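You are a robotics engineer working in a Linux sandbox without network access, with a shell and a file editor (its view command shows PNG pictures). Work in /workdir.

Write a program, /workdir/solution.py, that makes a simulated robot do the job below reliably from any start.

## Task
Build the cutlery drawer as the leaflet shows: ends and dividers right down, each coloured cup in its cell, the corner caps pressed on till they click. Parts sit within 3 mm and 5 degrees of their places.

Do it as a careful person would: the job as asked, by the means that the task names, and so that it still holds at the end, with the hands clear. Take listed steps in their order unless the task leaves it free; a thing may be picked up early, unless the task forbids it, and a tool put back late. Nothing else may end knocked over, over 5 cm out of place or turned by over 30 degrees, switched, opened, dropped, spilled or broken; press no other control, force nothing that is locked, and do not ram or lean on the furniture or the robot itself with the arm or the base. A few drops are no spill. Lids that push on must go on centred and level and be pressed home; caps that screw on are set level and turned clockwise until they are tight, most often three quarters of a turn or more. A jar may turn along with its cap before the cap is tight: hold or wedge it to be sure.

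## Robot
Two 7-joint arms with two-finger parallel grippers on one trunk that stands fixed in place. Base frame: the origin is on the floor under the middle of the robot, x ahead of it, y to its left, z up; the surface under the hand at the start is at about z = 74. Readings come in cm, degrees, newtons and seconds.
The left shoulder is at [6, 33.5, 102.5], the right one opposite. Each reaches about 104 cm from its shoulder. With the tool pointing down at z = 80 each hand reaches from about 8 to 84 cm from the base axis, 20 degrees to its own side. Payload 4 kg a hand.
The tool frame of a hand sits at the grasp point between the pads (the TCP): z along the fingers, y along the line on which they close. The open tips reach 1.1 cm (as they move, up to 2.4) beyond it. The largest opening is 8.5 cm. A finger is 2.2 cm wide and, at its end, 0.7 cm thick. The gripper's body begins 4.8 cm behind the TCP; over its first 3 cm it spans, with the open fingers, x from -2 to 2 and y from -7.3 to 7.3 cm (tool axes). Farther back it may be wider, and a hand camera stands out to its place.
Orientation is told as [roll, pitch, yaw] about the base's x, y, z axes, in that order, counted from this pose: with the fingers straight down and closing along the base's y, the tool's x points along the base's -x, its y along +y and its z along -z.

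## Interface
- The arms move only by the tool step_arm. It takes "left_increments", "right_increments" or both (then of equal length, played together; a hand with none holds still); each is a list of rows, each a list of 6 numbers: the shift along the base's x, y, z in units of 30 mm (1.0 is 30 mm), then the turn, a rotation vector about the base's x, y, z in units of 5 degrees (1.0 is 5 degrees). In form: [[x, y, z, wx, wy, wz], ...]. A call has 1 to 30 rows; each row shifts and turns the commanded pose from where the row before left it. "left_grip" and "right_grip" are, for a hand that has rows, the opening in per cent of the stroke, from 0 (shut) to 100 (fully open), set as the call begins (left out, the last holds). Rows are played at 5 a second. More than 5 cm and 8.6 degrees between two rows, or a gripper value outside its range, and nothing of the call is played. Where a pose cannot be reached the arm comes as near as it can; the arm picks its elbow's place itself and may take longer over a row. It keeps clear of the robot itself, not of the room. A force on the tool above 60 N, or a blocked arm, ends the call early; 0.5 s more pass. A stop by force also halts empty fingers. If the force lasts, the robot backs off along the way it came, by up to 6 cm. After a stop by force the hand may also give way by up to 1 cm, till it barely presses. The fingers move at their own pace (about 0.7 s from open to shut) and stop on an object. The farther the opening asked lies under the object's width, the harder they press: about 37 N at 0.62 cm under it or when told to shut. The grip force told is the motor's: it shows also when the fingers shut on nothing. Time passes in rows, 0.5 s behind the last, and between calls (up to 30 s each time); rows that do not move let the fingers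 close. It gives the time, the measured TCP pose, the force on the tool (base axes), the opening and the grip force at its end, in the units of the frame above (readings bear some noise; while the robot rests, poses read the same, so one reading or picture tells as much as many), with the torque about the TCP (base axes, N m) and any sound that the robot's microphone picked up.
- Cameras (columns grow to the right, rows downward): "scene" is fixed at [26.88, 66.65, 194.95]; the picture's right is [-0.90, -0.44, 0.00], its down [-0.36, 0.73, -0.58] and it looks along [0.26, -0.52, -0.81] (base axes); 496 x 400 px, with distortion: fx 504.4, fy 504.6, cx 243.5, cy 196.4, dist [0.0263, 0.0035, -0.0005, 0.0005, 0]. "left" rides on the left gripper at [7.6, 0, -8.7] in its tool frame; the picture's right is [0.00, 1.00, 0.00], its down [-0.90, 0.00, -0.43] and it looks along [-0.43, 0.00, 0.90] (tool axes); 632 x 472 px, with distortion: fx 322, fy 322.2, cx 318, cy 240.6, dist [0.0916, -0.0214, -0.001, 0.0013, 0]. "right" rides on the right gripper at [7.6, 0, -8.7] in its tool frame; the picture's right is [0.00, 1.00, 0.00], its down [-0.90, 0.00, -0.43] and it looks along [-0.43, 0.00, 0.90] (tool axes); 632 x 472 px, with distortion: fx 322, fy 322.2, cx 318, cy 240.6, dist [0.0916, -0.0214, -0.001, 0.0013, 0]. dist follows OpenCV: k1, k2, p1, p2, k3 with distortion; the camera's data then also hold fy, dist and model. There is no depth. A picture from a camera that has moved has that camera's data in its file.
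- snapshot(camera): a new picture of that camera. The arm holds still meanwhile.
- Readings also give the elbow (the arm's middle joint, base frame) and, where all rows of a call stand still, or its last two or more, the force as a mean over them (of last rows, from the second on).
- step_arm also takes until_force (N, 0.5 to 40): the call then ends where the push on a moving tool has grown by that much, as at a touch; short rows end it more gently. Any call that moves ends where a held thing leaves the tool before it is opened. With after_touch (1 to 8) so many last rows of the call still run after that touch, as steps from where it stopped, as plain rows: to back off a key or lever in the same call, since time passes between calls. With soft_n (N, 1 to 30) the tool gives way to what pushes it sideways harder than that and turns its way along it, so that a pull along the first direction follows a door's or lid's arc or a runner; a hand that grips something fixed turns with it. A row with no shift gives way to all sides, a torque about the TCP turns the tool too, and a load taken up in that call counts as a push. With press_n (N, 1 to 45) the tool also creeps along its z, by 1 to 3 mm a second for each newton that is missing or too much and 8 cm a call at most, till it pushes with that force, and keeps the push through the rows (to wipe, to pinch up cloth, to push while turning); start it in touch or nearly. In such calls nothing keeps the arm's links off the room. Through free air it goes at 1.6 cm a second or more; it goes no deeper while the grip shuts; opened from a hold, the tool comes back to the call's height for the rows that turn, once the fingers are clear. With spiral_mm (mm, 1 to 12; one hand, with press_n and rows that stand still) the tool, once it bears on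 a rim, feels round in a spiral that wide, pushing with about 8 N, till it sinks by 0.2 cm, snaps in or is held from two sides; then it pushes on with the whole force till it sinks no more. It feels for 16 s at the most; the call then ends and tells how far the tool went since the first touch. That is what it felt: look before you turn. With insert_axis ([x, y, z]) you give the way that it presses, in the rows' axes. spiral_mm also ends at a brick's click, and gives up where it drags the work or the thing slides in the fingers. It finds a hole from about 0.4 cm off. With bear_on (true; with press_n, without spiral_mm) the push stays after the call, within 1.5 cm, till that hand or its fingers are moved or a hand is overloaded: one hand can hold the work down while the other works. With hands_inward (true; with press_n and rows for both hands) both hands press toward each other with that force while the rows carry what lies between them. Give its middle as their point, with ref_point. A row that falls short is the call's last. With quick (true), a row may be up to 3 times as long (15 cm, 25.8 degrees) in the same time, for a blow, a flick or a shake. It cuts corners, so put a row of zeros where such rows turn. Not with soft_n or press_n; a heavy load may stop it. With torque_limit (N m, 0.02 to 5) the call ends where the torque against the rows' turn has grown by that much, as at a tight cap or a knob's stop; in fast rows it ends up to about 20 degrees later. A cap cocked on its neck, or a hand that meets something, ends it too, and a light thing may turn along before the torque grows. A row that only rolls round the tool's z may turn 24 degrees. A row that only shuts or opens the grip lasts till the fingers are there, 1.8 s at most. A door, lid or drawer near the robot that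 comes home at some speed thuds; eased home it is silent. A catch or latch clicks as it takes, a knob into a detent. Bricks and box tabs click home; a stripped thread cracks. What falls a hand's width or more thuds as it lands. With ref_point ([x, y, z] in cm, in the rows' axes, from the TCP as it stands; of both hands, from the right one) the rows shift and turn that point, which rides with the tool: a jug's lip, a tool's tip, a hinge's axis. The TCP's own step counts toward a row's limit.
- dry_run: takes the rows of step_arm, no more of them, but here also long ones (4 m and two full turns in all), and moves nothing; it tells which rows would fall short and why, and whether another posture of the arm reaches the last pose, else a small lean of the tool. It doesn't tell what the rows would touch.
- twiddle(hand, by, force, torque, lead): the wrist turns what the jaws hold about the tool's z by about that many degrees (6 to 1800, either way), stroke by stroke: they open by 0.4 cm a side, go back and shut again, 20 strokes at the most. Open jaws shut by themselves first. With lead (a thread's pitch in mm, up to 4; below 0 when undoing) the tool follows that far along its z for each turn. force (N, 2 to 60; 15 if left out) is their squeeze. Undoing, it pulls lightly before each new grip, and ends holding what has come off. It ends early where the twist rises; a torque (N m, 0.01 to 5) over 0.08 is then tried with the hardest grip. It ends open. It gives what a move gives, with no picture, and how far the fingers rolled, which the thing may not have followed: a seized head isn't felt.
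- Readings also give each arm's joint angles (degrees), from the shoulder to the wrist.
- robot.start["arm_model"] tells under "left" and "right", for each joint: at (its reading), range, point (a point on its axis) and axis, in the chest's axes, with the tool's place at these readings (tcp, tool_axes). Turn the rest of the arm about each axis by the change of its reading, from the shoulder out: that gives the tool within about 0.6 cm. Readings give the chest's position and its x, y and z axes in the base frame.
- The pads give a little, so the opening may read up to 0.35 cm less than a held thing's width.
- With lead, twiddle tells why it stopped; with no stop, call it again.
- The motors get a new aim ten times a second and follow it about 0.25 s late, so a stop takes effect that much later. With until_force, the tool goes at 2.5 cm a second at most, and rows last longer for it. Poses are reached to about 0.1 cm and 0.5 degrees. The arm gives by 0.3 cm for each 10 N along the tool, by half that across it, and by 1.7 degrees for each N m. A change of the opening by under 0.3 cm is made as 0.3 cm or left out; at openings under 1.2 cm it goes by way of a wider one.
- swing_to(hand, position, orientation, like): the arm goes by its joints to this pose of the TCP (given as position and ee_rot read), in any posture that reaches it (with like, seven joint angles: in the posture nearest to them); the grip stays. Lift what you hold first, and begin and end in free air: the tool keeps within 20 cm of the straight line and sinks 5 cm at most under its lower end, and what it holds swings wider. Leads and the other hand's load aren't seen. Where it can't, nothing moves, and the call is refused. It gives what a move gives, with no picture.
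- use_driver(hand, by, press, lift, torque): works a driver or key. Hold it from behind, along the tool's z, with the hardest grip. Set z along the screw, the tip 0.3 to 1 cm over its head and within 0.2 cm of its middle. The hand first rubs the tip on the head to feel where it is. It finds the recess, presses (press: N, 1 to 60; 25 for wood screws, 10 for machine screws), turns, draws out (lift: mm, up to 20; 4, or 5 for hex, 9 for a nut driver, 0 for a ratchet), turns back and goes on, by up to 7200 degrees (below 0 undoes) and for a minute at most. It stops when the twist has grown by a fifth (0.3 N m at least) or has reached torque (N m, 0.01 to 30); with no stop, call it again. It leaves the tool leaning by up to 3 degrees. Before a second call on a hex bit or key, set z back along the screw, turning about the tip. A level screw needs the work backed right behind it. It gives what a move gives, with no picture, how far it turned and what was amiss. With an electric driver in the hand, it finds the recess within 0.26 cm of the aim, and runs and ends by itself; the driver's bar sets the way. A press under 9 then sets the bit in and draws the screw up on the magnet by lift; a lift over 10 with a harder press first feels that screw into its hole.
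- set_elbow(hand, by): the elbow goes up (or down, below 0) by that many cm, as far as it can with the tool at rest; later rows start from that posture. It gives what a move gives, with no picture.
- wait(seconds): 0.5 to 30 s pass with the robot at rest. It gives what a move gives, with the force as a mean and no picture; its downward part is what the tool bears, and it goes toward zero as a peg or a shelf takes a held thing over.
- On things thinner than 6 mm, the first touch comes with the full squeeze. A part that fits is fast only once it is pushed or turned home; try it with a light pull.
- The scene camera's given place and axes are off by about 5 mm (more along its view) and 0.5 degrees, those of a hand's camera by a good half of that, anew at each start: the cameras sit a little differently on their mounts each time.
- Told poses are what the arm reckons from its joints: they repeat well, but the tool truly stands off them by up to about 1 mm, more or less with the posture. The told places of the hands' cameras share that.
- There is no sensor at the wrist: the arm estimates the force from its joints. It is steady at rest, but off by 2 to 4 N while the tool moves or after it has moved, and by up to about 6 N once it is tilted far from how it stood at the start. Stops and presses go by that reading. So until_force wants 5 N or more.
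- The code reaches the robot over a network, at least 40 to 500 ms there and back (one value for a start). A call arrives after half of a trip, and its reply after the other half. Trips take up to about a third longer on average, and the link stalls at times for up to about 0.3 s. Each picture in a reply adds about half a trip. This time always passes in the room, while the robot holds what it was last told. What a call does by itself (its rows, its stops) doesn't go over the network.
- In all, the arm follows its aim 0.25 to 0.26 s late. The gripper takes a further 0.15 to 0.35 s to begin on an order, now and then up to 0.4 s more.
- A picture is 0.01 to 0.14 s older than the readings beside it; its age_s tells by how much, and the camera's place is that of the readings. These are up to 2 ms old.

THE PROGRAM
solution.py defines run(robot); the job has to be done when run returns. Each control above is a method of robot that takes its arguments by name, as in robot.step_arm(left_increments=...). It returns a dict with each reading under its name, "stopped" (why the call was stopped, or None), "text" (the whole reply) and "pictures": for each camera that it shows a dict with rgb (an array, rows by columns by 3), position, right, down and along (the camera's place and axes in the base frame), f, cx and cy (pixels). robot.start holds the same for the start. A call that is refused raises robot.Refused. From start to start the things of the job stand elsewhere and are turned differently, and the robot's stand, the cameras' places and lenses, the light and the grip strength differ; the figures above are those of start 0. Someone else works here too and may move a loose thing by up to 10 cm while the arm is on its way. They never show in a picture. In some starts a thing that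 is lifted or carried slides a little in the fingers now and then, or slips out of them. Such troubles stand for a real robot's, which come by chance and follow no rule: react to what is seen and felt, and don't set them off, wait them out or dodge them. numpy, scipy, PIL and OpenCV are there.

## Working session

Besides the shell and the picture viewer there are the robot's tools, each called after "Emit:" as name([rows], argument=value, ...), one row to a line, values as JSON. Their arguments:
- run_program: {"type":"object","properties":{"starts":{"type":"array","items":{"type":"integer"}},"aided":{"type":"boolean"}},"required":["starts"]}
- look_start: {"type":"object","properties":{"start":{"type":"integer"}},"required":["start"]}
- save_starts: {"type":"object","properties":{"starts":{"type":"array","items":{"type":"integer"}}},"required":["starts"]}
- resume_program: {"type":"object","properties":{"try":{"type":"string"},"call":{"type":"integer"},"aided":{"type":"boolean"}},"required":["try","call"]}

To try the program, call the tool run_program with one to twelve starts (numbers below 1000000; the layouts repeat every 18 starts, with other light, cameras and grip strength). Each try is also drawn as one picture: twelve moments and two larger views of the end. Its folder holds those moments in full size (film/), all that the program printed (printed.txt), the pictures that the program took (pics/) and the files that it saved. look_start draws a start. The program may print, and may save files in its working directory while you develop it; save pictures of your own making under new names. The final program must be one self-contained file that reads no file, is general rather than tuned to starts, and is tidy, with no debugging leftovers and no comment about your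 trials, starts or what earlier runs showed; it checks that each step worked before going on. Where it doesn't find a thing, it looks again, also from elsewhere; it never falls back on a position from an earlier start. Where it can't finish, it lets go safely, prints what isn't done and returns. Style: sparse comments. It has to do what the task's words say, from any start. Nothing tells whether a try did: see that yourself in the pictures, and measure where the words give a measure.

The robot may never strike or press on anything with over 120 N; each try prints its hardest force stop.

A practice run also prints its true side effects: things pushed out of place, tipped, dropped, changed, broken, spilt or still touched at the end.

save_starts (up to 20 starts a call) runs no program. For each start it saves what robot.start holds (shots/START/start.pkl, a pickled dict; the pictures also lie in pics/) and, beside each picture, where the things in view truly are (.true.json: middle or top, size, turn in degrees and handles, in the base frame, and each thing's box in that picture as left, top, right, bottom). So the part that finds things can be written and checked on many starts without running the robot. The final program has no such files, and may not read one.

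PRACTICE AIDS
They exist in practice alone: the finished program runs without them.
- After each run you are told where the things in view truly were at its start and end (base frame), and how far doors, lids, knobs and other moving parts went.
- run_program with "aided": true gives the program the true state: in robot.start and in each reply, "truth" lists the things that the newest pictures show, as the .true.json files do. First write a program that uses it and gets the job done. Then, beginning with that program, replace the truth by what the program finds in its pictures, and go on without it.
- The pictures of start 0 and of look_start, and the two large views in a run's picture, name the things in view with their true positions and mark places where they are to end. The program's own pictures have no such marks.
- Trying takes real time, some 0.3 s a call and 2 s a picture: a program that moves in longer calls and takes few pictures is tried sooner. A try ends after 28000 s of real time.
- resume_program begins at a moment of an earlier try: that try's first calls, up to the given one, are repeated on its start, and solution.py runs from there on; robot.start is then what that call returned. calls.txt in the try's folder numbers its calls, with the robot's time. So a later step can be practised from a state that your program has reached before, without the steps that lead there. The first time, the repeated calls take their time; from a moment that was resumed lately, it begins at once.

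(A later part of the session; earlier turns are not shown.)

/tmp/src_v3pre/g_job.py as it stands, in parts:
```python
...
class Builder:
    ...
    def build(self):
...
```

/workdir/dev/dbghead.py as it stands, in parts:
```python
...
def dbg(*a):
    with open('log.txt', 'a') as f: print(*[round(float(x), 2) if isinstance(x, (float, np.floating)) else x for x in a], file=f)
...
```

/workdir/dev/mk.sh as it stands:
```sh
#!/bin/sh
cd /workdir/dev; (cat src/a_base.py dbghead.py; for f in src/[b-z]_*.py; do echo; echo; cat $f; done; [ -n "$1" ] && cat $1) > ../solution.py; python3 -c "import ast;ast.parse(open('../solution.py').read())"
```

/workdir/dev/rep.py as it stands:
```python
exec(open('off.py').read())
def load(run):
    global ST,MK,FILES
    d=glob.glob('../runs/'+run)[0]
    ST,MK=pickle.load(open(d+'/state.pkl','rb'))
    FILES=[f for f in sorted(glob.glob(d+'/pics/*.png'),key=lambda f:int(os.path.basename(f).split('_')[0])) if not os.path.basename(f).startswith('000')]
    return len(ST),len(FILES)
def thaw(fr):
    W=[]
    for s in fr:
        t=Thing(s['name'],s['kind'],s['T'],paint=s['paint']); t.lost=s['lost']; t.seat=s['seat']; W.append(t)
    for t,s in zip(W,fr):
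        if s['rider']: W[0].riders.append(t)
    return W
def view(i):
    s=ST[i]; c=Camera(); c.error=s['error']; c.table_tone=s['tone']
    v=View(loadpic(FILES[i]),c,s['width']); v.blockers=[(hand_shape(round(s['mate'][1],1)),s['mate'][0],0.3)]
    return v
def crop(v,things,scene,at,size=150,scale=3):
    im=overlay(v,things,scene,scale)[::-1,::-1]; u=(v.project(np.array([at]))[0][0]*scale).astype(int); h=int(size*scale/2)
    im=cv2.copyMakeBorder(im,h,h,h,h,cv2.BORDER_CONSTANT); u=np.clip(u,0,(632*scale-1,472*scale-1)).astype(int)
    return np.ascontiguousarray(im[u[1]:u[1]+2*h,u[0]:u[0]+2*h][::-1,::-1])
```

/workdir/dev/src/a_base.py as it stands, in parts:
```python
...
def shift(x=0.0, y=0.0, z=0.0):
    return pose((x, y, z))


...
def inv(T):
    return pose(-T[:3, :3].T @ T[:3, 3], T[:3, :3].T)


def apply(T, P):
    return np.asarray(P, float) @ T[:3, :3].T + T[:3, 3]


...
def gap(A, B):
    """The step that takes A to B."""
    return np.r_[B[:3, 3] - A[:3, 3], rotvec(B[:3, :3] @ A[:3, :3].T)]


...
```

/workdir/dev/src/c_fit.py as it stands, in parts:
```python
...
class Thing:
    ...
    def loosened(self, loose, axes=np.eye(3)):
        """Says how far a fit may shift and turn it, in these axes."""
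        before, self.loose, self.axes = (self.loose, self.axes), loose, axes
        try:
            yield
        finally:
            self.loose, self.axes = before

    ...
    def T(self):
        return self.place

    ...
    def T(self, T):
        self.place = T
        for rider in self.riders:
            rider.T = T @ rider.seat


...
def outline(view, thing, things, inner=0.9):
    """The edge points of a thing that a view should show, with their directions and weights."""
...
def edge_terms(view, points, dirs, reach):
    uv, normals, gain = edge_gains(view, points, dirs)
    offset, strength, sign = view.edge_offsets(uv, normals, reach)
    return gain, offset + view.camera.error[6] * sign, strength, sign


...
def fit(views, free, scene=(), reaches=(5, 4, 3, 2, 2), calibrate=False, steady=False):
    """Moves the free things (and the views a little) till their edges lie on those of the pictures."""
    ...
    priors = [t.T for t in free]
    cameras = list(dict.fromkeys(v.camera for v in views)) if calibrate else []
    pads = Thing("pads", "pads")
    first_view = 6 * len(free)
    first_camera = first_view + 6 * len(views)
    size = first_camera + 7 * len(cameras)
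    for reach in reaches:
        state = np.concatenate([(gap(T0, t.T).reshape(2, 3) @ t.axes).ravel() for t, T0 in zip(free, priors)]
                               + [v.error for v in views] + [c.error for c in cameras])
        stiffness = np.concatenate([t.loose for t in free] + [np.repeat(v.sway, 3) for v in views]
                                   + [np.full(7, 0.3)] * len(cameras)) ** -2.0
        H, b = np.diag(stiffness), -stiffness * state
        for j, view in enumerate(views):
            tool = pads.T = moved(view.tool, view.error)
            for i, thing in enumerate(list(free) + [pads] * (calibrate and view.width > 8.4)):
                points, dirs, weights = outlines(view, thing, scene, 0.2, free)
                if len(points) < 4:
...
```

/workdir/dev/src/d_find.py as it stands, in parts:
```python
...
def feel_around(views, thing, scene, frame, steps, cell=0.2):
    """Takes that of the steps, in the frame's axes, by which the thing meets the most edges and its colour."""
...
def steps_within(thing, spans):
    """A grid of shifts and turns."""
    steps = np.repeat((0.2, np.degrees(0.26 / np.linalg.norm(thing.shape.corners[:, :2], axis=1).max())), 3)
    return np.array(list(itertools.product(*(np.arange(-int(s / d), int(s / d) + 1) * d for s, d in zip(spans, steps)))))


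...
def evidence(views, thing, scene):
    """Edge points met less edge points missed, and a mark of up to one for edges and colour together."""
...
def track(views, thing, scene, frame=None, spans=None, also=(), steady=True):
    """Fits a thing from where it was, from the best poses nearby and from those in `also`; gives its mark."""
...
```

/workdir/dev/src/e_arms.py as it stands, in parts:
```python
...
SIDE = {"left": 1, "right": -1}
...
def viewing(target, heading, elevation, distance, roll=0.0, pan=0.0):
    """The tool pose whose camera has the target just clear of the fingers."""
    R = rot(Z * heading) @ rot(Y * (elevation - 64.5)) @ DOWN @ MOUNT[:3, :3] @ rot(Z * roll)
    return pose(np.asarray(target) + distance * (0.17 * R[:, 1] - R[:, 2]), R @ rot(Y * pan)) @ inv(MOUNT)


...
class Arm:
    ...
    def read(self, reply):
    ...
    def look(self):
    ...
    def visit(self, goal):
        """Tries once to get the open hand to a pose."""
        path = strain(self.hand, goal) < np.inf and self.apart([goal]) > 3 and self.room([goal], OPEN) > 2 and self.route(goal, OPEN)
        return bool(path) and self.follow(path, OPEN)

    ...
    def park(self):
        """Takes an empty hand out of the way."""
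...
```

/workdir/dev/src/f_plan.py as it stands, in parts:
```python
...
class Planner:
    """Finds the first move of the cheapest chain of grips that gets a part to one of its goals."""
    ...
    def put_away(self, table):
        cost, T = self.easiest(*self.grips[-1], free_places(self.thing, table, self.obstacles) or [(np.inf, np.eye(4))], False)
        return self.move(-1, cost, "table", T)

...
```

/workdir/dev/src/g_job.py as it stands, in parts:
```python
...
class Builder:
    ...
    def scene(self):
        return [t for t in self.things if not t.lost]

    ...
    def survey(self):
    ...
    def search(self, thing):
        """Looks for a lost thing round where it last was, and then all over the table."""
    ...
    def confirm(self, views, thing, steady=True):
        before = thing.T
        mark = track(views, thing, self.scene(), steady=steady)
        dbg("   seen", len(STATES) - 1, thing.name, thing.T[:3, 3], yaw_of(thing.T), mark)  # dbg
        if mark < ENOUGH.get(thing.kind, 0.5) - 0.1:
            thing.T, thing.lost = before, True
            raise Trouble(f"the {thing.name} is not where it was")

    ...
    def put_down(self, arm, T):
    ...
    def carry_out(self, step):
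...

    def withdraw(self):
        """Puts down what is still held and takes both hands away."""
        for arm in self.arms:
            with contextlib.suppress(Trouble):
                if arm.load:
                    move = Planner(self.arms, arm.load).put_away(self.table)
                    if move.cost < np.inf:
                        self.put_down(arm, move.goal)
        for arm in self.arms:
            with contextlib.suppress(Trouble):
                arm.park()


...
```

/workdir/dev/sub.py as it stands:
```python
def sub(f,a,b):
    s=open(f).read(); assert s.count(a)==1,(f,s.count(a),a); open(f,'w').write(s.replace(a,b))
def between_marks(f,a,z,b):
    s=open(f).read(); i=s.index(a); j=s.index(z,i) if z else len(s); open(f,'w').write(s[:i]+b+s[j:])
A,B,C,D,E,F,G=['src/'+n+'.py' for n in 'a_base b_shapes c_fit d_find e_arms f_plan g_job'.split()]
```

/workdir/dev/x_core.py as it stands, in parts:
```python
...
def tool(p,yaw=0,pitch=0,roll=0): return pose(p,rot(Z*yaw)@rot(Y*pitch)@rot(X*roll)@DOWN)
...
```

View /workdir/pics/z.png

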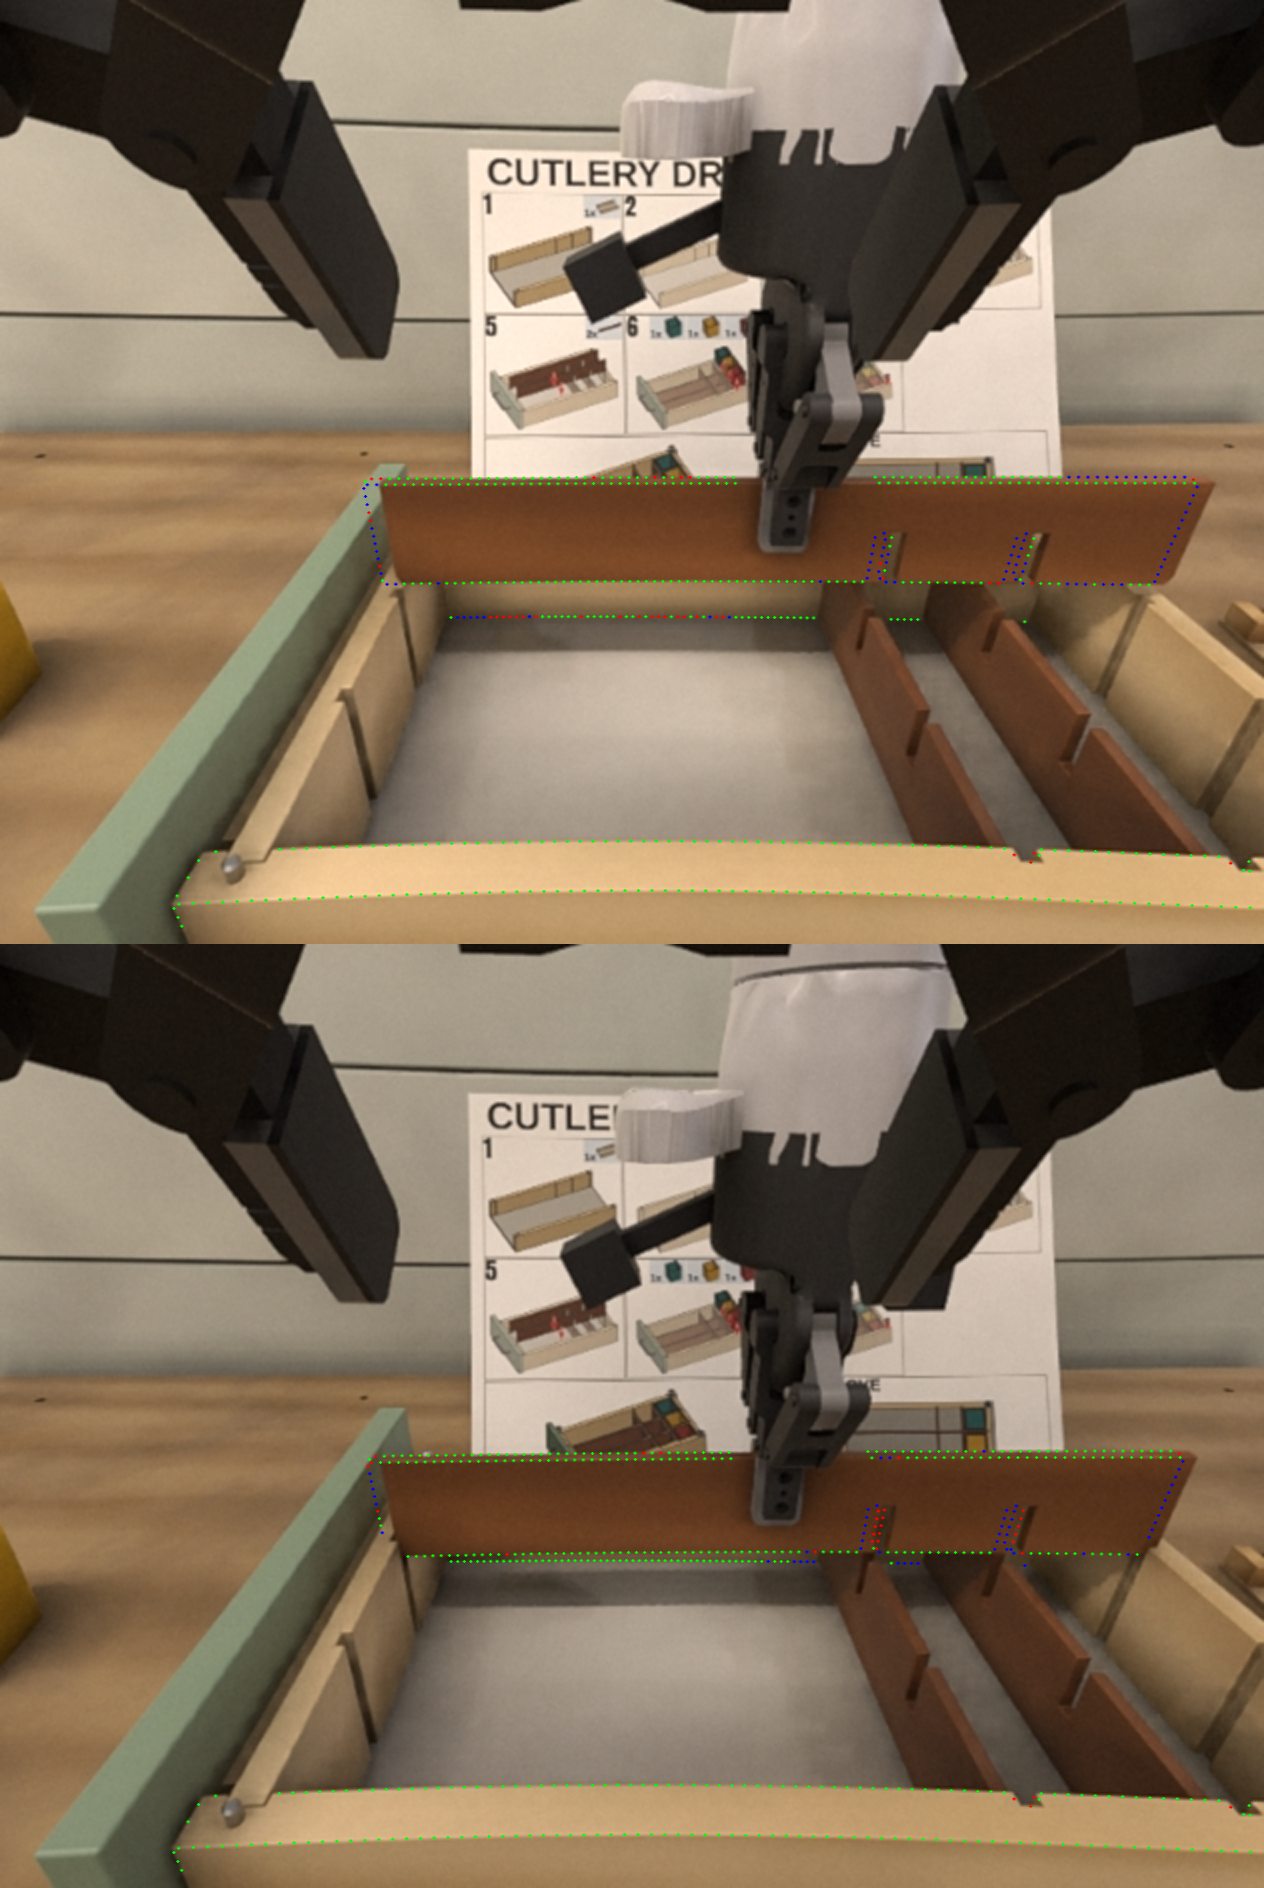

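```bash
cd /workdir/dev; cat > m1.py <<'E'
exec(open('rep.py').read())
run=sys.argv[1]; load(run)
for i in eval(sys.argv[2]):
    W=thaw(ST[i]['things']); vs=[view(i),view(i+1)]
    t=W[ST[i]['load']]; tool=vs[0].tool; t.T=tool@inv(ST[i]['hold']); T0=t.T
    vs[1].sway,vs[0].sway=(0.1,0.1),(0.005,0.005)
    with W[0].loosened((1,1,0.1,0.12,0.12,4)): print('shell',track(vs,W[0],W,steady=False),vs[1].error)
    with t.loosened((0.3, 0.08, 0.3, 0.6, 2.2, 0.6), tool[:3,:3]):
        for dx in np.arange(-1.2,1.3,0.4):
            t.T=tool@shift(dx)@inv(tool)@T0; fit(vs,[t],W,(4,3,2),steady=True)
            print(round(dx,1),gap(T0,t.T),[np.round(evidence([v],t,W),2) for v in vs])
        t.T=T0; feel_around(vs,t,W,tool@shift(z=1),steps_within(t,(1.0,0,1.4,0,8,0))); print('felt',gap(T0,t.T))
        t.T=T0; feel_around(vs[1:],t,W,tool@shift(z=1),steps_within(t,(1.0,0,1.4,0,8,0))); print('felt1',gap(T0,t.T))
E
python3 m1.py 030_start44 "[87,89,95]"
```

```text
shell 0.9610172113007346 [ 0.047 -0.186  0.068 -0.054  0.005 -0.03 ]
-1.2 [ 0.004 -0.646 -0.121  0.021 -0.241 -0.034] [array([23.4 ,  0.92]), array([161.79,   0.77])]
-0.8 [ 0.015 -0.291 -0.115  0.019 -0.238 -0.034] [array([23.4 ,  0.92]), array([188.37,   0.81])]
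-0.4 [ 0.034  0.107 -0.102  0.015 -0.306 -0.036] [array([23.4 ,  0.92]), array([237.87,   0.89])]
0.0 [ 0.041  0.419 -0.101 -0.003 -0.293 -0.05 ] [array([21.6,  0.9]), array([187.25,   0.81])]
0.4 [ 0.046  0.739 -0.102  0.005 -0.248 -0.053] [array([24.  ,  0.92]), array([168.41,   0.78])]
0.8 [ 0.064  1.163 -0.092 -0.006 -0.299 -0.061] [array([24.  ,  0.92]), array([138.58,   0.73])]
1.2 [ 0.078  1.588 -0.092  0.002 -0.288 -0.045] [array([22.8 ,  0.92]), array([134.28,   0.72])]
felt [ 0.  0.  0. -0. -0. -0.]
felt1 [ 0.  0.  0. -0. -0. -0.]
shell 0.9603202981106143 [ 0.063 -0.137  0.052 -0.056 -0.007 -0.028]
-1.2 [-0.027 -0.853 -0.058  0.109  0.011  0.011] [array([22.8 ,  0.91]), array([141.72,   0.74])]
-0.8 [-0.018 -0.397 -0.062  0.134  0.071  0.026] [array([22.8 ,  0.92]), array([235.06,   0.89])]
-0.4 [-0.005 -0.234 -0.059  0.132 -0.001  0.033] [array([23.4 ,  0.92]), array([141.01,   0.73])]
0.0 [ 0.007  0.326 -0.06   0.096  0.029  0.011] [array([24.  ,  0.75]), array([136.92,   0.73])]
0.4 [ 0.018  0.652 -0.068  0.121  0.032  0.018] [array([23.4 ,  0.88]), array([105.84,   0.67])]
0.8 [ 0.038  1.217 -0.061  0.107 -0.     0.016] [array([22.8 ,  0.92]), array([110.05,   0.68])]
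1.2 [ 0.046  1.579 -0.064  0.115  0.031  0.009] [array([22.8 ,  0.92]), array([109.03,   0.68])]
felt [-0.012 -0.4    0.003 -0.    -0.    -0.   ]
felt1 [-0.012 -0.4    0.003 -0.    -0.    -0.   ]
shell 0.9514194448348583 [ 0.034 -0.171  0.045 -0.064  0.012  0.069]
-1.2 [-0.034 -0.928 -0.036 -0.138  0.065  0.009] [array([23.4,  0.9]), array([161.62,   0.77])]
-0.8 [-0.017 -0.344 -0.042 -0.136  0.069  0.   ] [array([22.8 ,  0.85]), array([269.76,   0.96])]
-0.4 [ 0.    -0.116 -0.032 -0.153 -0.035  0.009] [array([22.8,  0.8]), array([166.  ,   0.78])]
0.0 [ 0.01   0.336 -0.04  -0.153 -0.004  0.001] [array([24.  ,  0.69]), array([184.68,   0.81])]
0.4 [ 0.014  0.613 -0.051 -0.136  0.05   0.013] [array([23.4,  0.8]), array([151.92,   0.76])]
0.8 [ 0.03   1.138 -0.057 -0.147  0.042  0.006] [array([22.8,  0.9]), array([153.22,   0.76])]
1.2 [ 0.044  1.597 -0.062 -0.148  0.038  0.007] [array([24.  ,  0.92]), array([148.66,   0.76])]
felt [-0.007 -0.251 -0.002 -0.811  0.023  0.001]
felt1 [-0.007 -0.251 -0.002 -0.811  0.023  0.001]
```

```bash
cd /workdir/dev; cat > m2.py <<'E'
exec(open('rep.py').read())
run=sys.argv[1]; load(run)
for i in eval(sys.argv[2]):
    W=thaw(ST[i]['things']); vs=[view(i),view(i+1)]
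    t=W[ST[i]['load']]; tool=vs[0].tool; t.T=tool@inv(ST[i]['hold']); T0=t.T; print(ST[i]['hold'])
    vs[1].sway,vs[0].sway=(0.1,0.1),(0.005,0.005)
    with W[0].loosened((1,1,0.1,0.12,0.12,4)): print('shell',track(vs,W[0],W,steady=False),vs[1].error)
    with t.loosened((0.3, 0.08, 0.3, 0.6, 2.2, 0.6), tool[:3,:3]):
      for dx in (-1.2,0,1.2):
        for sel in (vs[:1],vs[1:],vs):
          t.T=tool@shift(dx)@inv(tool)@T0; T1=t.T; fit(sel,[t],W,(4,3,2),steady=True); print(dx,len(sel),gap(T1,t.T))
      t.T=T0
      for v in vs:
        P,D,w=outline(v,t,W,0.2); G,r,g,s=edge_terms(v,P,D,np.full(len(P),4.)); L=apply(inv(t.T),P); gx=G@t.T[:3,0]
        for k in np.flatnonzero(abs(gx)>0.3)[::3]: print('   ',L[k],round(gx[k],1),round(r[k],1),round(g[k]),w[k])
E
python3 m2.py 030_start44 "[89]"
```

```text
[[-1.    -0.001 -0.001  0.419]
 [-0.001  1.    -0.009 -0.007]
 [ 0.001 -0.009 -1.     4.584]
 [ 0.     0.     0.     1.   ]]
shell 0.9603202981106143 [ 0.063 -0.137  0.052 -0.056 -0.007 -0.028]
-1.2 1 [-0.    -0.    -0.028 -0.022  0.001  0.01 ]
-1.2 1 [ 0.019  0.302 -0.123  0.329 -0.113  0.245]
-1.2 2 [ 0.009  0.347 -0.068  0.109  0.011  0.011]
0 1 [ 0.    -0.    -0.029 -0.006  0.003  0.009]
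0 1 [-0.005  0.358 -0.065  0.229 -0.15   0.212]
0 2 [ 0.007  0.326 -0.06   0.096  0.029  0.011]
1.2 1 [ 0.001 -0.    -0.03   0.008  0.006  0.008]
1.2 1 [ 0.021  0.385 -0.117  0.338  0.006  0.309]
1.2 2 [ 0.01   0.38  -0.054  0.115  0.031  0.009]
    [5.872 0.    0.031] 8.9 4.0 25 1.0
    [18.314  0.     5.491] 6.1 -1.7 27 1.0
    [-18.344  -0.258   1.058] 10.6 1.8 19 1.0
    [-18.344  -0.258   2.327] 10.8 -0.0 7 1.0
    [-18.344  -0.258   3.596] 11.0 1.4 6 1.0
    [-18.344  -0.258   4.865] 11.2 -1.6 1 1.0
    [ 5.133 -0.26   0.7  ] 10.4 -0.6 4 1.0
    [ 5.133 -0.26   2.1  ] 10.6 -2.3 2 1.0
    [ 5.881 -0.279  0.7  ] 10.4 1.4 32 0.2
    [ 5.881 -0.279  2.1  ] 10.6 1.4 35 0.2
    [5.867 0.261 0.7  ] 10.2 -0.8 11 1.0
    [5.867 0.261 2.1  ] 10.4 -0.4 22 1.0
    [11.527 -0.271  1.167] 10.6 -0.7 4 1.0
    [11.527 -0.271  2.567] 10.8 -0.2 6 1.0
    [12.281 -0.279  1.167] 10.6 0.1 40 0.2
    [12.281 -0.279  2.567] 10.8 0.3 117 0.2
    [12.273  0.271  1.167] 10.4 1.4 13 1.0
    [18.33  -0.279  0.212] 10.4 2.4 33 1.0
    [18.33  -0.279  1.481] 10.6 -0.0 4 1.0
    [18.33  -0.279  2.75 ] 10.8 -1.3 4 1.0
    [18.33  -0.279  4.019] 11.0 0.5 3 1.0
    [18.33  -0.279  5.288] 11.2 2.2 9 1.0
```

```bash
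cd /workdir/dev; python3 - <<'E'
from sub import *
sub(C,"+ [v.error for v in views] + [c.error for c in cameras])","+ [v.error * (not steady) for v in views] + [c.error for c in cameras])")
E
python3 m1.py 030_start44 "[87,89,95]" | cut -c1-130; python3 m1.py 026_start44 "[76]" | cut -c1-130
```

```text
shell 0.9610172113007346 [ 0.047 -0.186  0.068 -0.054  0.005 -0.03 ]
-1.2 [-0.004 -1.116 -0.072 -0.04  -0.324 -0.047] [array([22.8 ,  0.92]), array([134.66,   0.72])]
-0.8 [ 0.006 -0.763 -0.067 -0.045 -0.315 -0.05 ] [array([21.15,  0.89]), array([158.68,   0.76])]
-0.4 [ 0.013 -0.473 -0.069 -0.008 -0.257 -0.023] [array([24.6 ,  0.92]), array([172.13,   0.79])]
0.0 [ 0.041 -0.001 -0.043 -0.015 -0.408 -0.027] [array([22.8 ,  0.92]), array([278.75,   0.97])]
0.4 [ 0.049  0.372 -0.044 -0.06  -0.407 -0.067] [array([22.8,  0.9]), array([192.21,   0.82])]
0.8 [ 0.055  0.733 -0.05  -0.047 -0.345 -0.062] [array([24. ,  0.9]), array([165.72,   0.78])]
1.2 [ 0.07   1.238 -0.049 -0.031 -0.314 -0.044] [array([22.8 ,  0.92]), array([132.61,   0.72])]
felt [ 0.  0.  0. -0. -0. -0.]
felt1 [ 0.  0.  0. -0. -0. -0.]
shell 0.9603202981106143 [ 0.063 -0.137  0.052 -0.056 -0.007 -0.028]
-1.2 [-0.034 -1.172 -0.007  0.058  0.001  0.022] [array([22.8 ,  0.92]), array([141.37,   0.73])]
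-0.8 [-0.021 -0.784 -0.003  0.047 -0.021  0.013] [array([22.8 ,  0.83]), array([174.75,   0.79])]
-0.4 [-0.01  -0.411  0.002  0.068 -0.006  0.024] [array([22.8 ,  0.85]), array([262.11,   0.94])]
0.0 [ 0.007  0.017 -0.003  0.052 -0.06   0.012] [array([22.8 ,  0.73]), array([154.24,   0.76])]
0.4 [ 0.011  0.32  -0.011  0.054 -0.011  0.004] [array([24.  ,  0.67]), array([140.96,   0.73])]
0.8 [ 0.026  0.763 -0.014  0.065 -0.011  0.018] [array([22.8 ,  0.92]), array([121.94,   0.7 ])]
1.2 [ 0.034  1.113 -0.019  0.061  0.009  0.003] [array([24.  ,  0.92]), array([116.51,   0.69])]
felt [-0.012 -0.4    0.003 -0.    -0.    -0.   ]
felt1 [-0.012 -0.4    0.003 -0.    -0.    -0.   ]
shell 0.9514194448348583 [ 0.034 -0.171  0.045 -0.064  0.012  0.069]
-1.2 [-0.037 -1.075  0.001 -0.241  0.084  0.025] [array([22.8 ,  0.92]), array([165.69,   0.78])]
-0.8 [-0.023 -0.682  0.003 -0.255  0.049  0.015] [array([22.8 ,  0.84]), array([194.12,   0.83])]
-0.4 [-0.014 -0.319 -0.004 -0.216  0.093  0.037] [array([22.8 ,  0.87]), array([272.66,   0.97])]
0.0 [ 0.001 -0.084  0.001 -0.281 -0.041 -0.008] [array([24.  ,  0.74]), array([184.59,   0.81])]
0.4 [ 0.01   0.319 -0.013 -0.26   0.007  0.008] [array([22.8 ,  0.65]), array([180.46,   0.81])]
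0.8 [ 0.017  0.707 -0.019 -0.267  0.038 -0.004] [array([22.8 ,  0.85]), array([153.93,   0.76])]
1.2 [ 0.035  1.24  -0.024 -0.272  0.026 -0.001] [array([22.8 ,  0.92]), array([145.87,   0.75])]
felt [-0.007 -0.251 -0.002 -0.811  0.023  0.001]
felt1 [-0.007 -0.251 -0.002 -0.811  0.023  0.001]
shell 0.9323035430027276 [-0.028 -0.089  0.018 -0.059  0.018  0.053]
-1.2 [-0.041 -1.233 -0.199 -1.52  -0.004  0.081] [array([24.6 ,  0.92]), array([45.5 ,  0.66])]
-0.8 [-0.027 -0.805 -0.15  -1.319  0.011  0.072] [array([24.6 ,  0.92]), array([51.1 ,  0.75])]
-0.4 [-0.009 -0.407 -0.187 -1.791  0.014  0.146] [array([24.6 ,  0.92]), array([51.8 ,  0.74])]
0.0 [-0.004 -0.003 -0.107 -0.832  0.038  0.032] [array([22.8 ,  0.92]), array([52.2 ,  0.77])]
0.4 [ 0.012  0.391 -0.231 -1.656  0.003  0.117] [array([24.6 ,  0.92]), array([51.4 ,  0.76])]
0.8 [ 0.023  0.79  -0.243 -1.617 -0.004  0.096] [array([24.6 ,  0.92]), array([51.4 ,  0.75])]
1.2 [ 0.038  1.19  -0.239 -1.653  0.01   0.132] [array([24.6 ,  0.92]), array([51.8 ,  0.67])]
felt [ 0.024  0.599 -0.8    3.245 -0.101  0.021]
felt1 [-0.02  -0.599  0.203 -0.    -0.     0.   ]
```

```bash
cd /workdir/dev; cat > ed4.py <<'E'
from sub import *
between_marks(G,'    def withdraw(self):',None,'''    def build(self):
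        for step in self.steps:
            if not step.done and not self.carry_out(step) and step.paint in ("back", "front", "cross", "long"):
                break

    def withdraw(self):
        """Puts down what is still held and takes both hands away."""
        for arm in self.arms:
            with contextlib.suppress(Trouble):
                if arm.load:
                    move = Planner(self.arms, arm.load).put_away(self.table)
                    if move.cost < np.inf:
                        self.put_down(arm, move.goal)
        for arm in self.arms:
            with contextlib.suppress(Trouble):
                arm.park()

    def review(self):
        """A last look at the whole drawer; tells whether a part has to be seen to again."""
        views = [arm.look() for arm in self.arms
                 if arm.visit(viewing(self.shell.T[:3, 3] + (0, 15 * SIDE[arm.hand], 6), -10 * SIDE[arm.hand], 55, 46))]
        self.confirm(views, self.shell, False)
        for step in self.steps: dbg("   review", step.name, step.done and np.round(evidence(views, step.part, self.scene()), 2))  # dbg
        amiss = [step for step in self.steps if step.done and evidence(views, step.part, self.scene())[0] < -12]
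        for step in amiss:
            step.done = False
        return bool(amiss)


def run(robot):
    builder = Builder(robot)
    try:
        builder.survey()
        builder.build()
        builder.withdraw()
        if builder.review():
            builder.build()
            builder.withdraw()
    except Trouble as trouble:
        print(f"Not done: {trouble}.")
        builder.withdraw()
    for step in builder.steps:
        if not step.done:
            print(f"Not done: {step.name} is not in its place.")
''')
E
python3 ed4.py; ./mk.sh
cat > sc.py <<'E'
# brief of runs: python3 sc.py 031
import sys,glob,re
for d in sorted(glob.glob('../runs/'+sys.argv[1]+'*')):
    L=open(d+'/log.txt').read().split('\n'); print('#####',d[8:],'layout',int(d.split('start')[1])%18,'snaps',sum('snap' in l for l in L),[l for l in L if l.startswith('==')][-1])
    step='';n=0;cf=0
    for k,l in enumerate(L):
        if l.startswith('=='):
            if n>8 or cf>3: print('   ',step,'measures',n,'cannot',cf)
            step=l[:36];n=0;cf=0
        n+=l.startswith('   at'); cf+='cannot follow' in l
        if re.search('!!|search|dropped|miss|short|blocked|limit|thud',l) or l.startswith(' plan') and ' seat ' not in l: print('  ',k,l.strip()[:150])
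    print('   review',[float(re.search(r'\[ *(\S+)',l).group(1)) for l in L if 'review' in l and '[' in l])
E
```

```text
(no output)
```

Emit:
run_program(starts=[54,55,56,57,58,59])

```text
start 54: the program ran to its end; ended at 1048 s after 575 calls; force stops 0; side effects: none; picture: runs/031_start54/film.png
truly, at the start (base frame, cm): drawer shell middle [71.0, -10.9, 78.1], turned -90.0 degrees; drawer back middle [77.4, -36.9, 77.3], turned -92.0 degrees; cutlery drawer front middle [67.7, 18.6, 78.6], turned -112.0 degrees; cross divider middle [66.5, -46.3, 77.2], turned -25.0 degrees; long divider middle [49.7, -13.0, 77.2], turned -100.0 degrees; cross divider middle [64.6, -50.4, 77.2], turned -25.0 degrees; long divider middle [54.1, -13.7, 77.2], turned -100.0 degrees; drawer cup middle [64.6, 35.4, 77.3], turned -90.0 degrees; drawer cup middle [82.0, 32.3, 77.3], turned -98.0 degrees; drawer cup middle [54.3, 32.4, 77.3], turned -111.0 degrees; corner cap middle [47.8, 15.5, 74.6], turned 176.0 degrees; corner cap middle [50.1, 10.3, 74.6], turned 159.0 degrees; corner cap middle [57.3, -35.9, 74.6], turned 12.0 degrees; corner cap middle [45.1, -41.8, 74.6], turned 98.0 degrees; long stand middle [51.9, -13.4, 75.0], turned -100.0 degrees; short stand middle [65.5, -48.3, 75.0], turned -25.0 degrees
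truly, at the end (base frame, cm): drawer shell middle [71.1, -11.0, 78.1], turned -90.0 degrees; drawer back middle [71.1, -29.6, 78.1], turned 90.0 degrees; cutlery drawer front middle [71.2, 10.5, 79.4], turned -90.0 degrees; cross divider middle [71.1, -16.5, 77.5], turned 0.0 degrees; long divider middle [68.0, -10.9, 77.5], turned -90.0 degrees; cross divider middle [71.1, -22.9, 77.5], turned 0.0 degrees; long divider middle [74.3, -11.0, 77.5], turned -90.0 degrees; drawer cup middle [64.8, -26.1, 78.1], turned -89.0 degrees; drawer cup middle [71.1, -26.1, 78.1], turned -91.0 degrees; drawer cup middle [77.6, -26.1, 78.1], turned 180.0 degrees; corner cap middle [81.2, -29.6, 82.2], turned 90.0 degrees; corner cap middle [61.0, -29.6, 82.2], turned 160.0 degrees; corner cap middle [61.1, 7.6, 82.2], turned 119.0 degrees; corner cap middle [81.3, 7.6, 82.2], turned 1.0 degrees
Trying again with a corner cap: the corner cap is not where it was.

start 55: the program ran to its end; ended at 1212 s after 582 calls; force stops 0; side effects: none; picture: runs/031_start55/film.png
truly, at the start (base frame, cm): drawer shell middle [65.5, -2.0, 78.1], turned -85.0 degrees; drawer back middle [63.0, -25.5, 77.3], turned -90.0 degrees; cutlery drawer front middle [65.1, 29.1, 78.6], turned -104.0 degrees; cross divider middle [66.8, -33.2, 77.2], turned -27.0 degrees; long divider middle [42.1, 8.0, 77.2], turned -98.0 degrees; cross divider middle [64.8, -37.2, 77.2], turned -27.0 degrees; long divider middle [46.6, 7.3, 77.2], turned -98.0 degrees; drawer cup middle [62.9, 45.5, 77.3], turned 87.0 degrees; drawer cup middle [76.6, 41.3, 77.3], turned -85.0 degrees; drawer cup middle [49.1, 45.8, 77.3], turned 88.0 degrees; corner cap middle [55.3, 43.0,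 74.6], turned -141.0 degrees; corner cap middle [42.8, 30.6, 74.6], turned -2.0 degrees; corner cap middle [40.9, -18.4, 74.6], turned -166.0 degrees; corner cap middle [45.7, -30.5, 74.6], turned -28.0 degrees; long stand middle [44.3, 7.7, 75.0], turned -98.0 degrees; short stand middle [65.8, -35.2, 75.0], turned -27.0 degrees
truly, at the end (base frame, cm): drawer shell middle [65.6, -2.0, 78.1], turned -85.0 degrees; drawer back middle [67.3, -20.5, 78.1], turned 95.0 degrees; cutlery drawer front middle [63.5, 19.4, 79.4], turned -85.0 degrees; cross divider middle [66.1, -7.4, 77.5], turned 5.0 degrees; long divider middle [62.4, -2.2, 77.5], turned -85.0 degrees; cross divider middle [66.7, -13.8, 77.5], turned 5.0 degrees; long divider middle [68.7, -1.7, 77.5], turned -85.0 degrees; drawer cup middle [60.5, -17.6, 78.1], turned -85.0 degrees; drawer cup middle [67.0, -17.0, 78.1], turned -85.0 degrees; drawer cup middle [73.3, -16.4, 78.1], turned 5.0 degrees; corner cap middle [73.9, 17.5, 82.2], turned -101.0 degrees; corner cap middle [77.3, -19.6, 82.2], turned -65.0 degrees; corner cap middle [57.2, -21.4, 82.2], turned 150.0 degrees; corner cap middle [53.8, 15.6, 82.2], turned 161.0 degrees
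Not done: the shell is not where it was.

start 56: the program ran to its end; ended at 1331 s after 611 calls; force stops 0; side effects: none; picture: runs/031_start56/film.png
truly, at the start (base frame, cm): drawer shell middle [60.2, -8.2, 78.1], turned -106.0 degrees; drawer back middle [65.4, -35.1, 77.3], turned -81.0 degrees; cutlery drawer front middle [53.8, 21.1, 78.6], turned -82.0 degrees; cross divider middle [62.2, -45.1, 77.2], turned 8.0 degrees; long divider middle [34.9, -12.0, 77.2], turned -91.0 degrees; cross divider middle [62.8, -49.5, 77.2], turned 8.0 degrees; long divider middle [39.4, -12.1, 77.2], turned -91.0 degrees; drawer cup middle [54.8, 37.7, 77.3], turned -61.0 degrees; drawer cup middle [80.6, 21.3, 77.3], turned 152.0 degrees; drawer cup middle [39.3, 36.7, 77.3], turned 90.0 degrees; corner cap middle [37.3, 20.9, 74.6], turned 54.0 degrees; corner cap middle [35.5, 12.2, 74.6], turned -118.0 degrees; corner cap middle [50.2, -40.2, 74.6], turned -77.0 degrees; corner cap middle [38.8, -51.3, 74.6], turned -78.0 degrees; short stand middle [62.5, -47.3, 75.0], turned 8.0 degrees; long stand middle [37.2, -12.0, 75.0], turned -91.0 degrees
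truly, at the end (base frame, cm): drawer shell middle [60.2, -8.3, 78.1], turned -106.0 degrees; drawer back middle [55.2, -26.2, 78.1], turned 74.0 degrees; cutlery drawer front middle [66.0, 12.4, 79.4], turned -106.0 degrees; cross divider middle [58.7, -13.6, 77.5], turned -16.0 degrees; long divider middle [57.1, -7.5, 77.5], turned -106.0 degrees; cross divider middle [57.0, -19.8, 77.5], turned -16.0 degrees; long divider middle [63.3, -9.2, 77.5], turned -106.0 degrees; drawer cup middle [50.0, -21.2, 78.1], turned 164.0 degrees; drawer cup middle [56.2, -22.9, 78.1], turned 164.0 degrees; drawer cup middle [62.3, -24.6, 78.1], turned 74.0 degrees; corner cap middle [64.9, -28.9, 82.2], turned 109.0 degrees; corner cap middle [45.5, -23.5, 82.2], turned -162.0 degrees; corner cap middle [74.9, 6.9, 82.2], turned 176.0 degrees; corner cap middle [55.5, 12.3, 82.2], turned -74.0 degrees
Trying again with the red cup: the red cup is not where it was.

start 57: the program ran to its end; ended at 1061 s after 552 calls; force stops 0; side effects: none; picture: runs/031_start57/film.png
truly, at the start (base frame, cm): drawer shell middle [62.3, -11.9, 78.1], turned 78.0 degrees; drawer back middle [58.0, -35.5, 77.3], turned -90.0 degrees; cutlery drawer front middle [60.9, 21.9, 78.6], turned -85.0 degrees; cross divider middle [61.7, -44.2, 77.2], turned 33.0 degrees; long divider middle [37.8, -9.7, 77.2], turned -89.0 degrees; cross divider middle [64.1, -47.9, 77.2], turned 33.0 degrees; long divider middle [42.3, -9.6, 77.2], turned -89.0 degrees; drawer cup middle [60.1, 31.8, 77.3], turned -93.0 degrees; drawer cup middle [82.7, 31.7, 77.3], turned 141.0 degrees; drawer cup middle [45.0, 38.1, 77.3], turned 21.0 degrees; corner cap middle [59.1, 13.8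, 74.6], turned 84.0 degrees; corner cap middle [50.4, -43.9, 74.6], turned 48.0 degrees; corner cap middle [35.7, -34.4, 74.6], turned -23.0 degrees; long stand middle [40.1, -9.7, 75.0], turned -89.0 degrees; short stand middle [62.9, -46.0, 75.0], turned 33.0 degrees; drawer leaflet middle [90.9, -4.1, 87.3], turned -90.0 degrees
truly, at the end (base frame, cm): drawer shell middle [62.4, -11.7, 78.1], turned 78.0 degrees; drawer back middle [66.2, 6.5, 78.1], turned -102.0 degrees; cutlery drawer front middle [57.9, -32.8, 79.4], turned 78.0 degrees; cross divider middle [63.5, -6.3, 77.5], turned -12.0 degrees; long divider middle [65.5, -12.4, 77.5], turned 78.0 degrees; cross divider middle [64.8, -0.1, 77.5], turned -12.0 degrees; long divider middle [59.2, -11.1, 77.5], turned 78.0 degrees; drawer cup middle [71.8, 1.8, 78.1], turned 169.0 degrees; drawer cup middle [65.5, 3.1, 78.1], turned 79.0 degrees; drawer cup middle [59.3, 4.4, 78.1], turned -12.0 degrees; corner cap middle [68.4, -32.0, 82.2], turned -170.0 degrees; corner cap middle [56.3, 8.6, 82.2], turned 32.0 degrees; corner cap middle [48.7, -27.8, 82.2], turned -180.0 degrees; corner cap middle [76.1, 4.4, 82.2], turned -12.0 degrees; long stand middle [40.1, -9.7, 75.0], turned -89.0 degrees
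Trying again with a corner cap: the corner cap is not where it was.

start 58: the program ran to its end; ended at 1169 s after 575 calls; force stops 0; side effects: none; picture: runs/031_start58/film.png
truly, at the start (base frame, cm): drawer shell middle [61.2, -15.0, 78.1], turned 79.0 degrees; drawer back middle [61.8, -42.8, 77.3], turned -92.0 degrees; cutlery drawer front middle [60.1, 14.1, 78.6], turned -97.0 degrees; cross divider middle [57.7, -50.6, 77.2], turned 14.0 degrees; long divider middle [35.3, -17.5, 77.2], turned -91.0 degrees; cross divider middle [58.8, -55.0, 77.2], turned 14.0 degrees; long divider middle [39.8, -17.6, 77.2], turned -91.0 degrees; drawer cup middle [55.6, 26.6, 77.3], turned -21.0 degrees; drawer cup middle [74.6, 29.9, 77.3], turned -129.0 degrees; drawer cup middle [41.8, 21.8, 77.3], turned -101.0 degrees; corner cap middle [39.6, 13.8, 74.6], turned -29.0 degrees; corner cap middle [33.4, 4.0, 74.6], turned 59.0 degrees; corner cap middle [45.4, -40.6, 74.6], turned -69.0 degrees; corner cap middle [36.8, -42.2, 74.6], turned 135.0 degrees; short stand middle [58.2, -52.8, 75.0], turned 14.0 degrees; drawer leaflet middle [90.0, -9.3, 87.3], turned -86.0 degrees
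truly, at the end (base frame, cm): drawer shell middle [61.3, -15.0, 78.1], turned 79.0 degrees; drawer back middle [64.9, 3.3, 78.1], turned -101.0 degrees; cutlery drawer front middle [57.0, -36.0, 79.4], turned 79.0 degrees; cross divider middle [62.3, -9.5, 77.5], turned -11.0 degrees; long divider middle [64.3, -15.6, 77.5], turned 79.0 degrees; cross divider middle [63.6, -3.3, 77.6], turned -11.0 degrees; long divider middle [58.1, -14.3, 77.5], turned 79.0 degrees; drawer cup middle [70.6, -1.5, 78.1], turned -101.0 degrees; drawer cup middle [64.2, -0.2, 78.1], turned -101.0 degrees; drawer cup middle [57.9, 1.0, 78.1], turned -11.0 degrees; corner cap middle [55.0, 5.3, 82.2], turned 180.0 degrees; corner cap middle [74.8, 1.3, 82.2], turned -46.0 degrees; corner cap middle [47.7, -31.2, 82.2], turned -131.0 degrees; corner cap middle [67.5, -35.2, 82.2], turned -132.0 degrees; short stand middle [58.2, -52.8, 75.0], turned 14.0 degrees
Trying again with the front: the front is not where it was.
Trying again with a corner cap: the fingers do not get round the corner cap.

start 59: the program ran to its end; ended at 1447 s after 635 calls; force stops 0; side effects: none; picture: runs/031_start59/film.png
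truly, at the start (base frame, cm): drawer shell middle [51.9, -4.3, 78.1], turned 87.0 degrees; drawer back middle [53.8, -28.4, 77.3], turned -93.0 degrees; cutlery drawer front middle [62.7, 25.9, 78.6], turned -89.0 degrees; cross divider middle [60.1, -35.7, 77.2], turned 11.0 degrees; long divider middle [30.5, -10.7, 77.2], turned -87.0 degrees; cross divider middle [61.0, -40.1, 77.2], turned 11.0 degrees; long divider middle [35.0, -10.4, 77.2], turned -87.0 degrees; drawer cup middle [43.5, 27.4, 77.3], turned -83.0 degrees; drawer cup middle [71.0, 39.4, 77.3], turned 180.0 degrees; drawer cup middle [41.9, 37.3, 77.3], turned -159.0 degrees; corner cap middle [31.4, 31.3, 74.6], turned -89.0 degrees; corner cap middle [31.2, 19.3, 74.6], turned -110.0 degrees; corner cap middle [38.8, -40.1, 74.6], turned 100.0 degrees; corner cap middle [43.6, -54.8, 74.6], turned -60.0 degrees; short stand middle [60.5, -37.9, 75.0], turned 11.0 degrees; long stand middle [32.7, -10.6, 75.0], turned -87.0 degrees
truly, at the end (base frame, cm): drawer shell middle [51.5, -5.1, 78.1], turned 88.0 degrees; drawer back middle [52.3, 13.6, 78.1], turned -92.0 degrees; cutlery drawer front middle [50.6, -26.5, 79.4], turned 88.0 degrees; cross divider middle [52.0, 6.8, 77.5], turned -2.0 degrees; long divider middle [54.7, -5.2, 77.5], turned 88.0 degrees; cross divider middle [51.7, 0.4, 77.5], turned -2.0 degrees; long divider middle [48.3, -4.9, 77.6], turned 88.0 degrees; drawer cup middle [58.5, 9.8, 78.1], turned 178.0 degrees; drawer cup middle [52.1, 10.0, 78.1], turned 87.0 degrees; drawer cup middle [45.8, 10.3, 78.1], turned 89.0 degrees; corner cap middle [62.4, 13.1, 82.2], turned -121.0 degrees; corner cap middle [42.2, 14.0, 82.2], turned 162.0 degrees; corner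 cap middle [60.8, -24.1, 82.2], turned -162.0 degrees; corner cap middle [40.6, -23.2, 82.2], turned 47.0 degrees
Trying again with the front: the front does not go in.
```

```bash
cd /workdir/dev; python3 sc.py 031; tail -5 ../runs/031_start55/log.txt | cut -c1-200
```

```text
##### 031_start54 layout 0 snaps 4 == 13 a corner cap clock 939.4 cpu 158
   16 found short stand [ 65.51 -48.42  74.  ] 154.98 0.73
   19 plan the back 6.05 right table 1.2 [ 72. -40.  74.]
   191 plan the yellow cup 4.73 left table 5.6 [56. 24. 74.]
    == 10 a corner cap clock 739.7 cpu 1 measures 2 cannot 14
   299 !! the corner cap is not where it was
   301 search 165 5 corner cap 0.84 [ 56.76 -27.15  74.63] 1.05 0.0
   review [84.45, 101.28, 48.89, 75.46, 149.43, 135.71, 2.34, 20.84, 30.44, 23.24, 26.98, 28.64, 22.39]
##### 031_start55 layout 1 snaps 4 == 12 a corner cap clock 1098.8 cpu 174
   16 found short stand [ 65.8  -35.28  74.  ] 152.78 0.63
   19 plan the back 4.84 right table 1.2 [ 52. -24.  74.]
    == 4 a long divider clock 401.7 cpu  measures 18 cannot 0
   review []
##### 031_start56 layout 2 snaps 4 == 13 a corner cap clock 1192.4 cpu 172
   16 found short stand [ 62.46 -47.45  74.  ] 7.93 0.69
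    == 7 the yellow cup clock 683.0 cpu  measures 4 cannot 42
   260 !! the red cup is not where it was
   262 search 144 5 red cup 0.89 [50.63 41.1  77.05] 118.14 1.31
   review [86.09, 216.07, 56.97, 67.2, 136.0, 144.8, 53.58, 46.2, 23.56, 14.24, 17.03, 18.03, 20.84]
##### 031_start57 layout 3 snaps 4 == 13 a corner cap clock 966.0 cpu 159
   16 found short stand [ 62.97 -46.03  74.  ] 33.0 0.7
   276 !! the corner cap is not where it was
   278 search 163 6 corner cap 0.83 [41.57 23.56 74.6 ] -7.99 0.0
    == 12 a corner cap clock 841.9 cpu 1 measures 2 cannot 14
   review [48.78, 250.81, 23.15, 74.55, 148.55, 133.07, 26.56, 14.5, 12.56, 23.4, 20.76, 22.76, 19.94]
##### 031_start58 layout 4 snaps 4 == 14 a corner cap clock 1070.9 cpu 192
   16 found short stand [ 58.24 -52.77  74.  ] 14.13 0.62
   45 !! the front is not where it was
   47 search 31 6 front 0.9 [67.77 17.06 78.45] -96.98 0.07
    == 7 the teal cup clock 568.3 cpu 12 measures 4 cannot 8
   268 short ["right hand out of reach, approached as far as the arm can: row 4 (row 4: the arm would meet the robot's body; short by 1.5 cm and 0.0 degrees)
   270 short ["right hand out of reach, approached as far as the arm can: row 4 (row 4: the arm would meet the robot's body; short by 0.5 cm and 0.0 degrees)
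   272 !! the fingers do not get round the corner cap
   274 search 161 5 corner cap 0.87 [33.42  3.99 74.61] -6.57 0.0
   review [39.73, 235.81, 19.93, 74.15, 121.32, 131.18, 26.64, 19.12, 10.0, 29.88, 19.45, 16.25, 21.54]
##### 031_start59 layout 5 snaps 4 == 13 a corner cap clock 1309.4 cpu 183
   16 found short stand [ 60.44 -37.92  74.  ] 11.33 0.58
   131 !! the front does not go in
    == 1 the front clock 237.2 cpu 46 measures 26 cannot 0
    == 10 a corner cap clock 995.4 cpu 1 measures 2 cannot 10
   review [29.76, 200.31, 24.41, 72.39, 118.29, 142.91, 27.36, 20.0, 12.36, 23.31, 19.6, 25.05, 20.33]
    left 1184.2 None snap [-7.3  3.2 30.3] 0.0
   pressed 31 [ 0.06  0.   -0.12] [-7.3  3.2 30.3]
   seen 217 shell [65.5  -1.95 73.93] -84.72 0.93
   inspect corner cap 0.79 0.08 0.03 [ 0.   -0.03  0.08 -0.42  0.2  -0.  ]
   seen 217 shell [65.49 -1.94 73.88] -84.73 0.0
```

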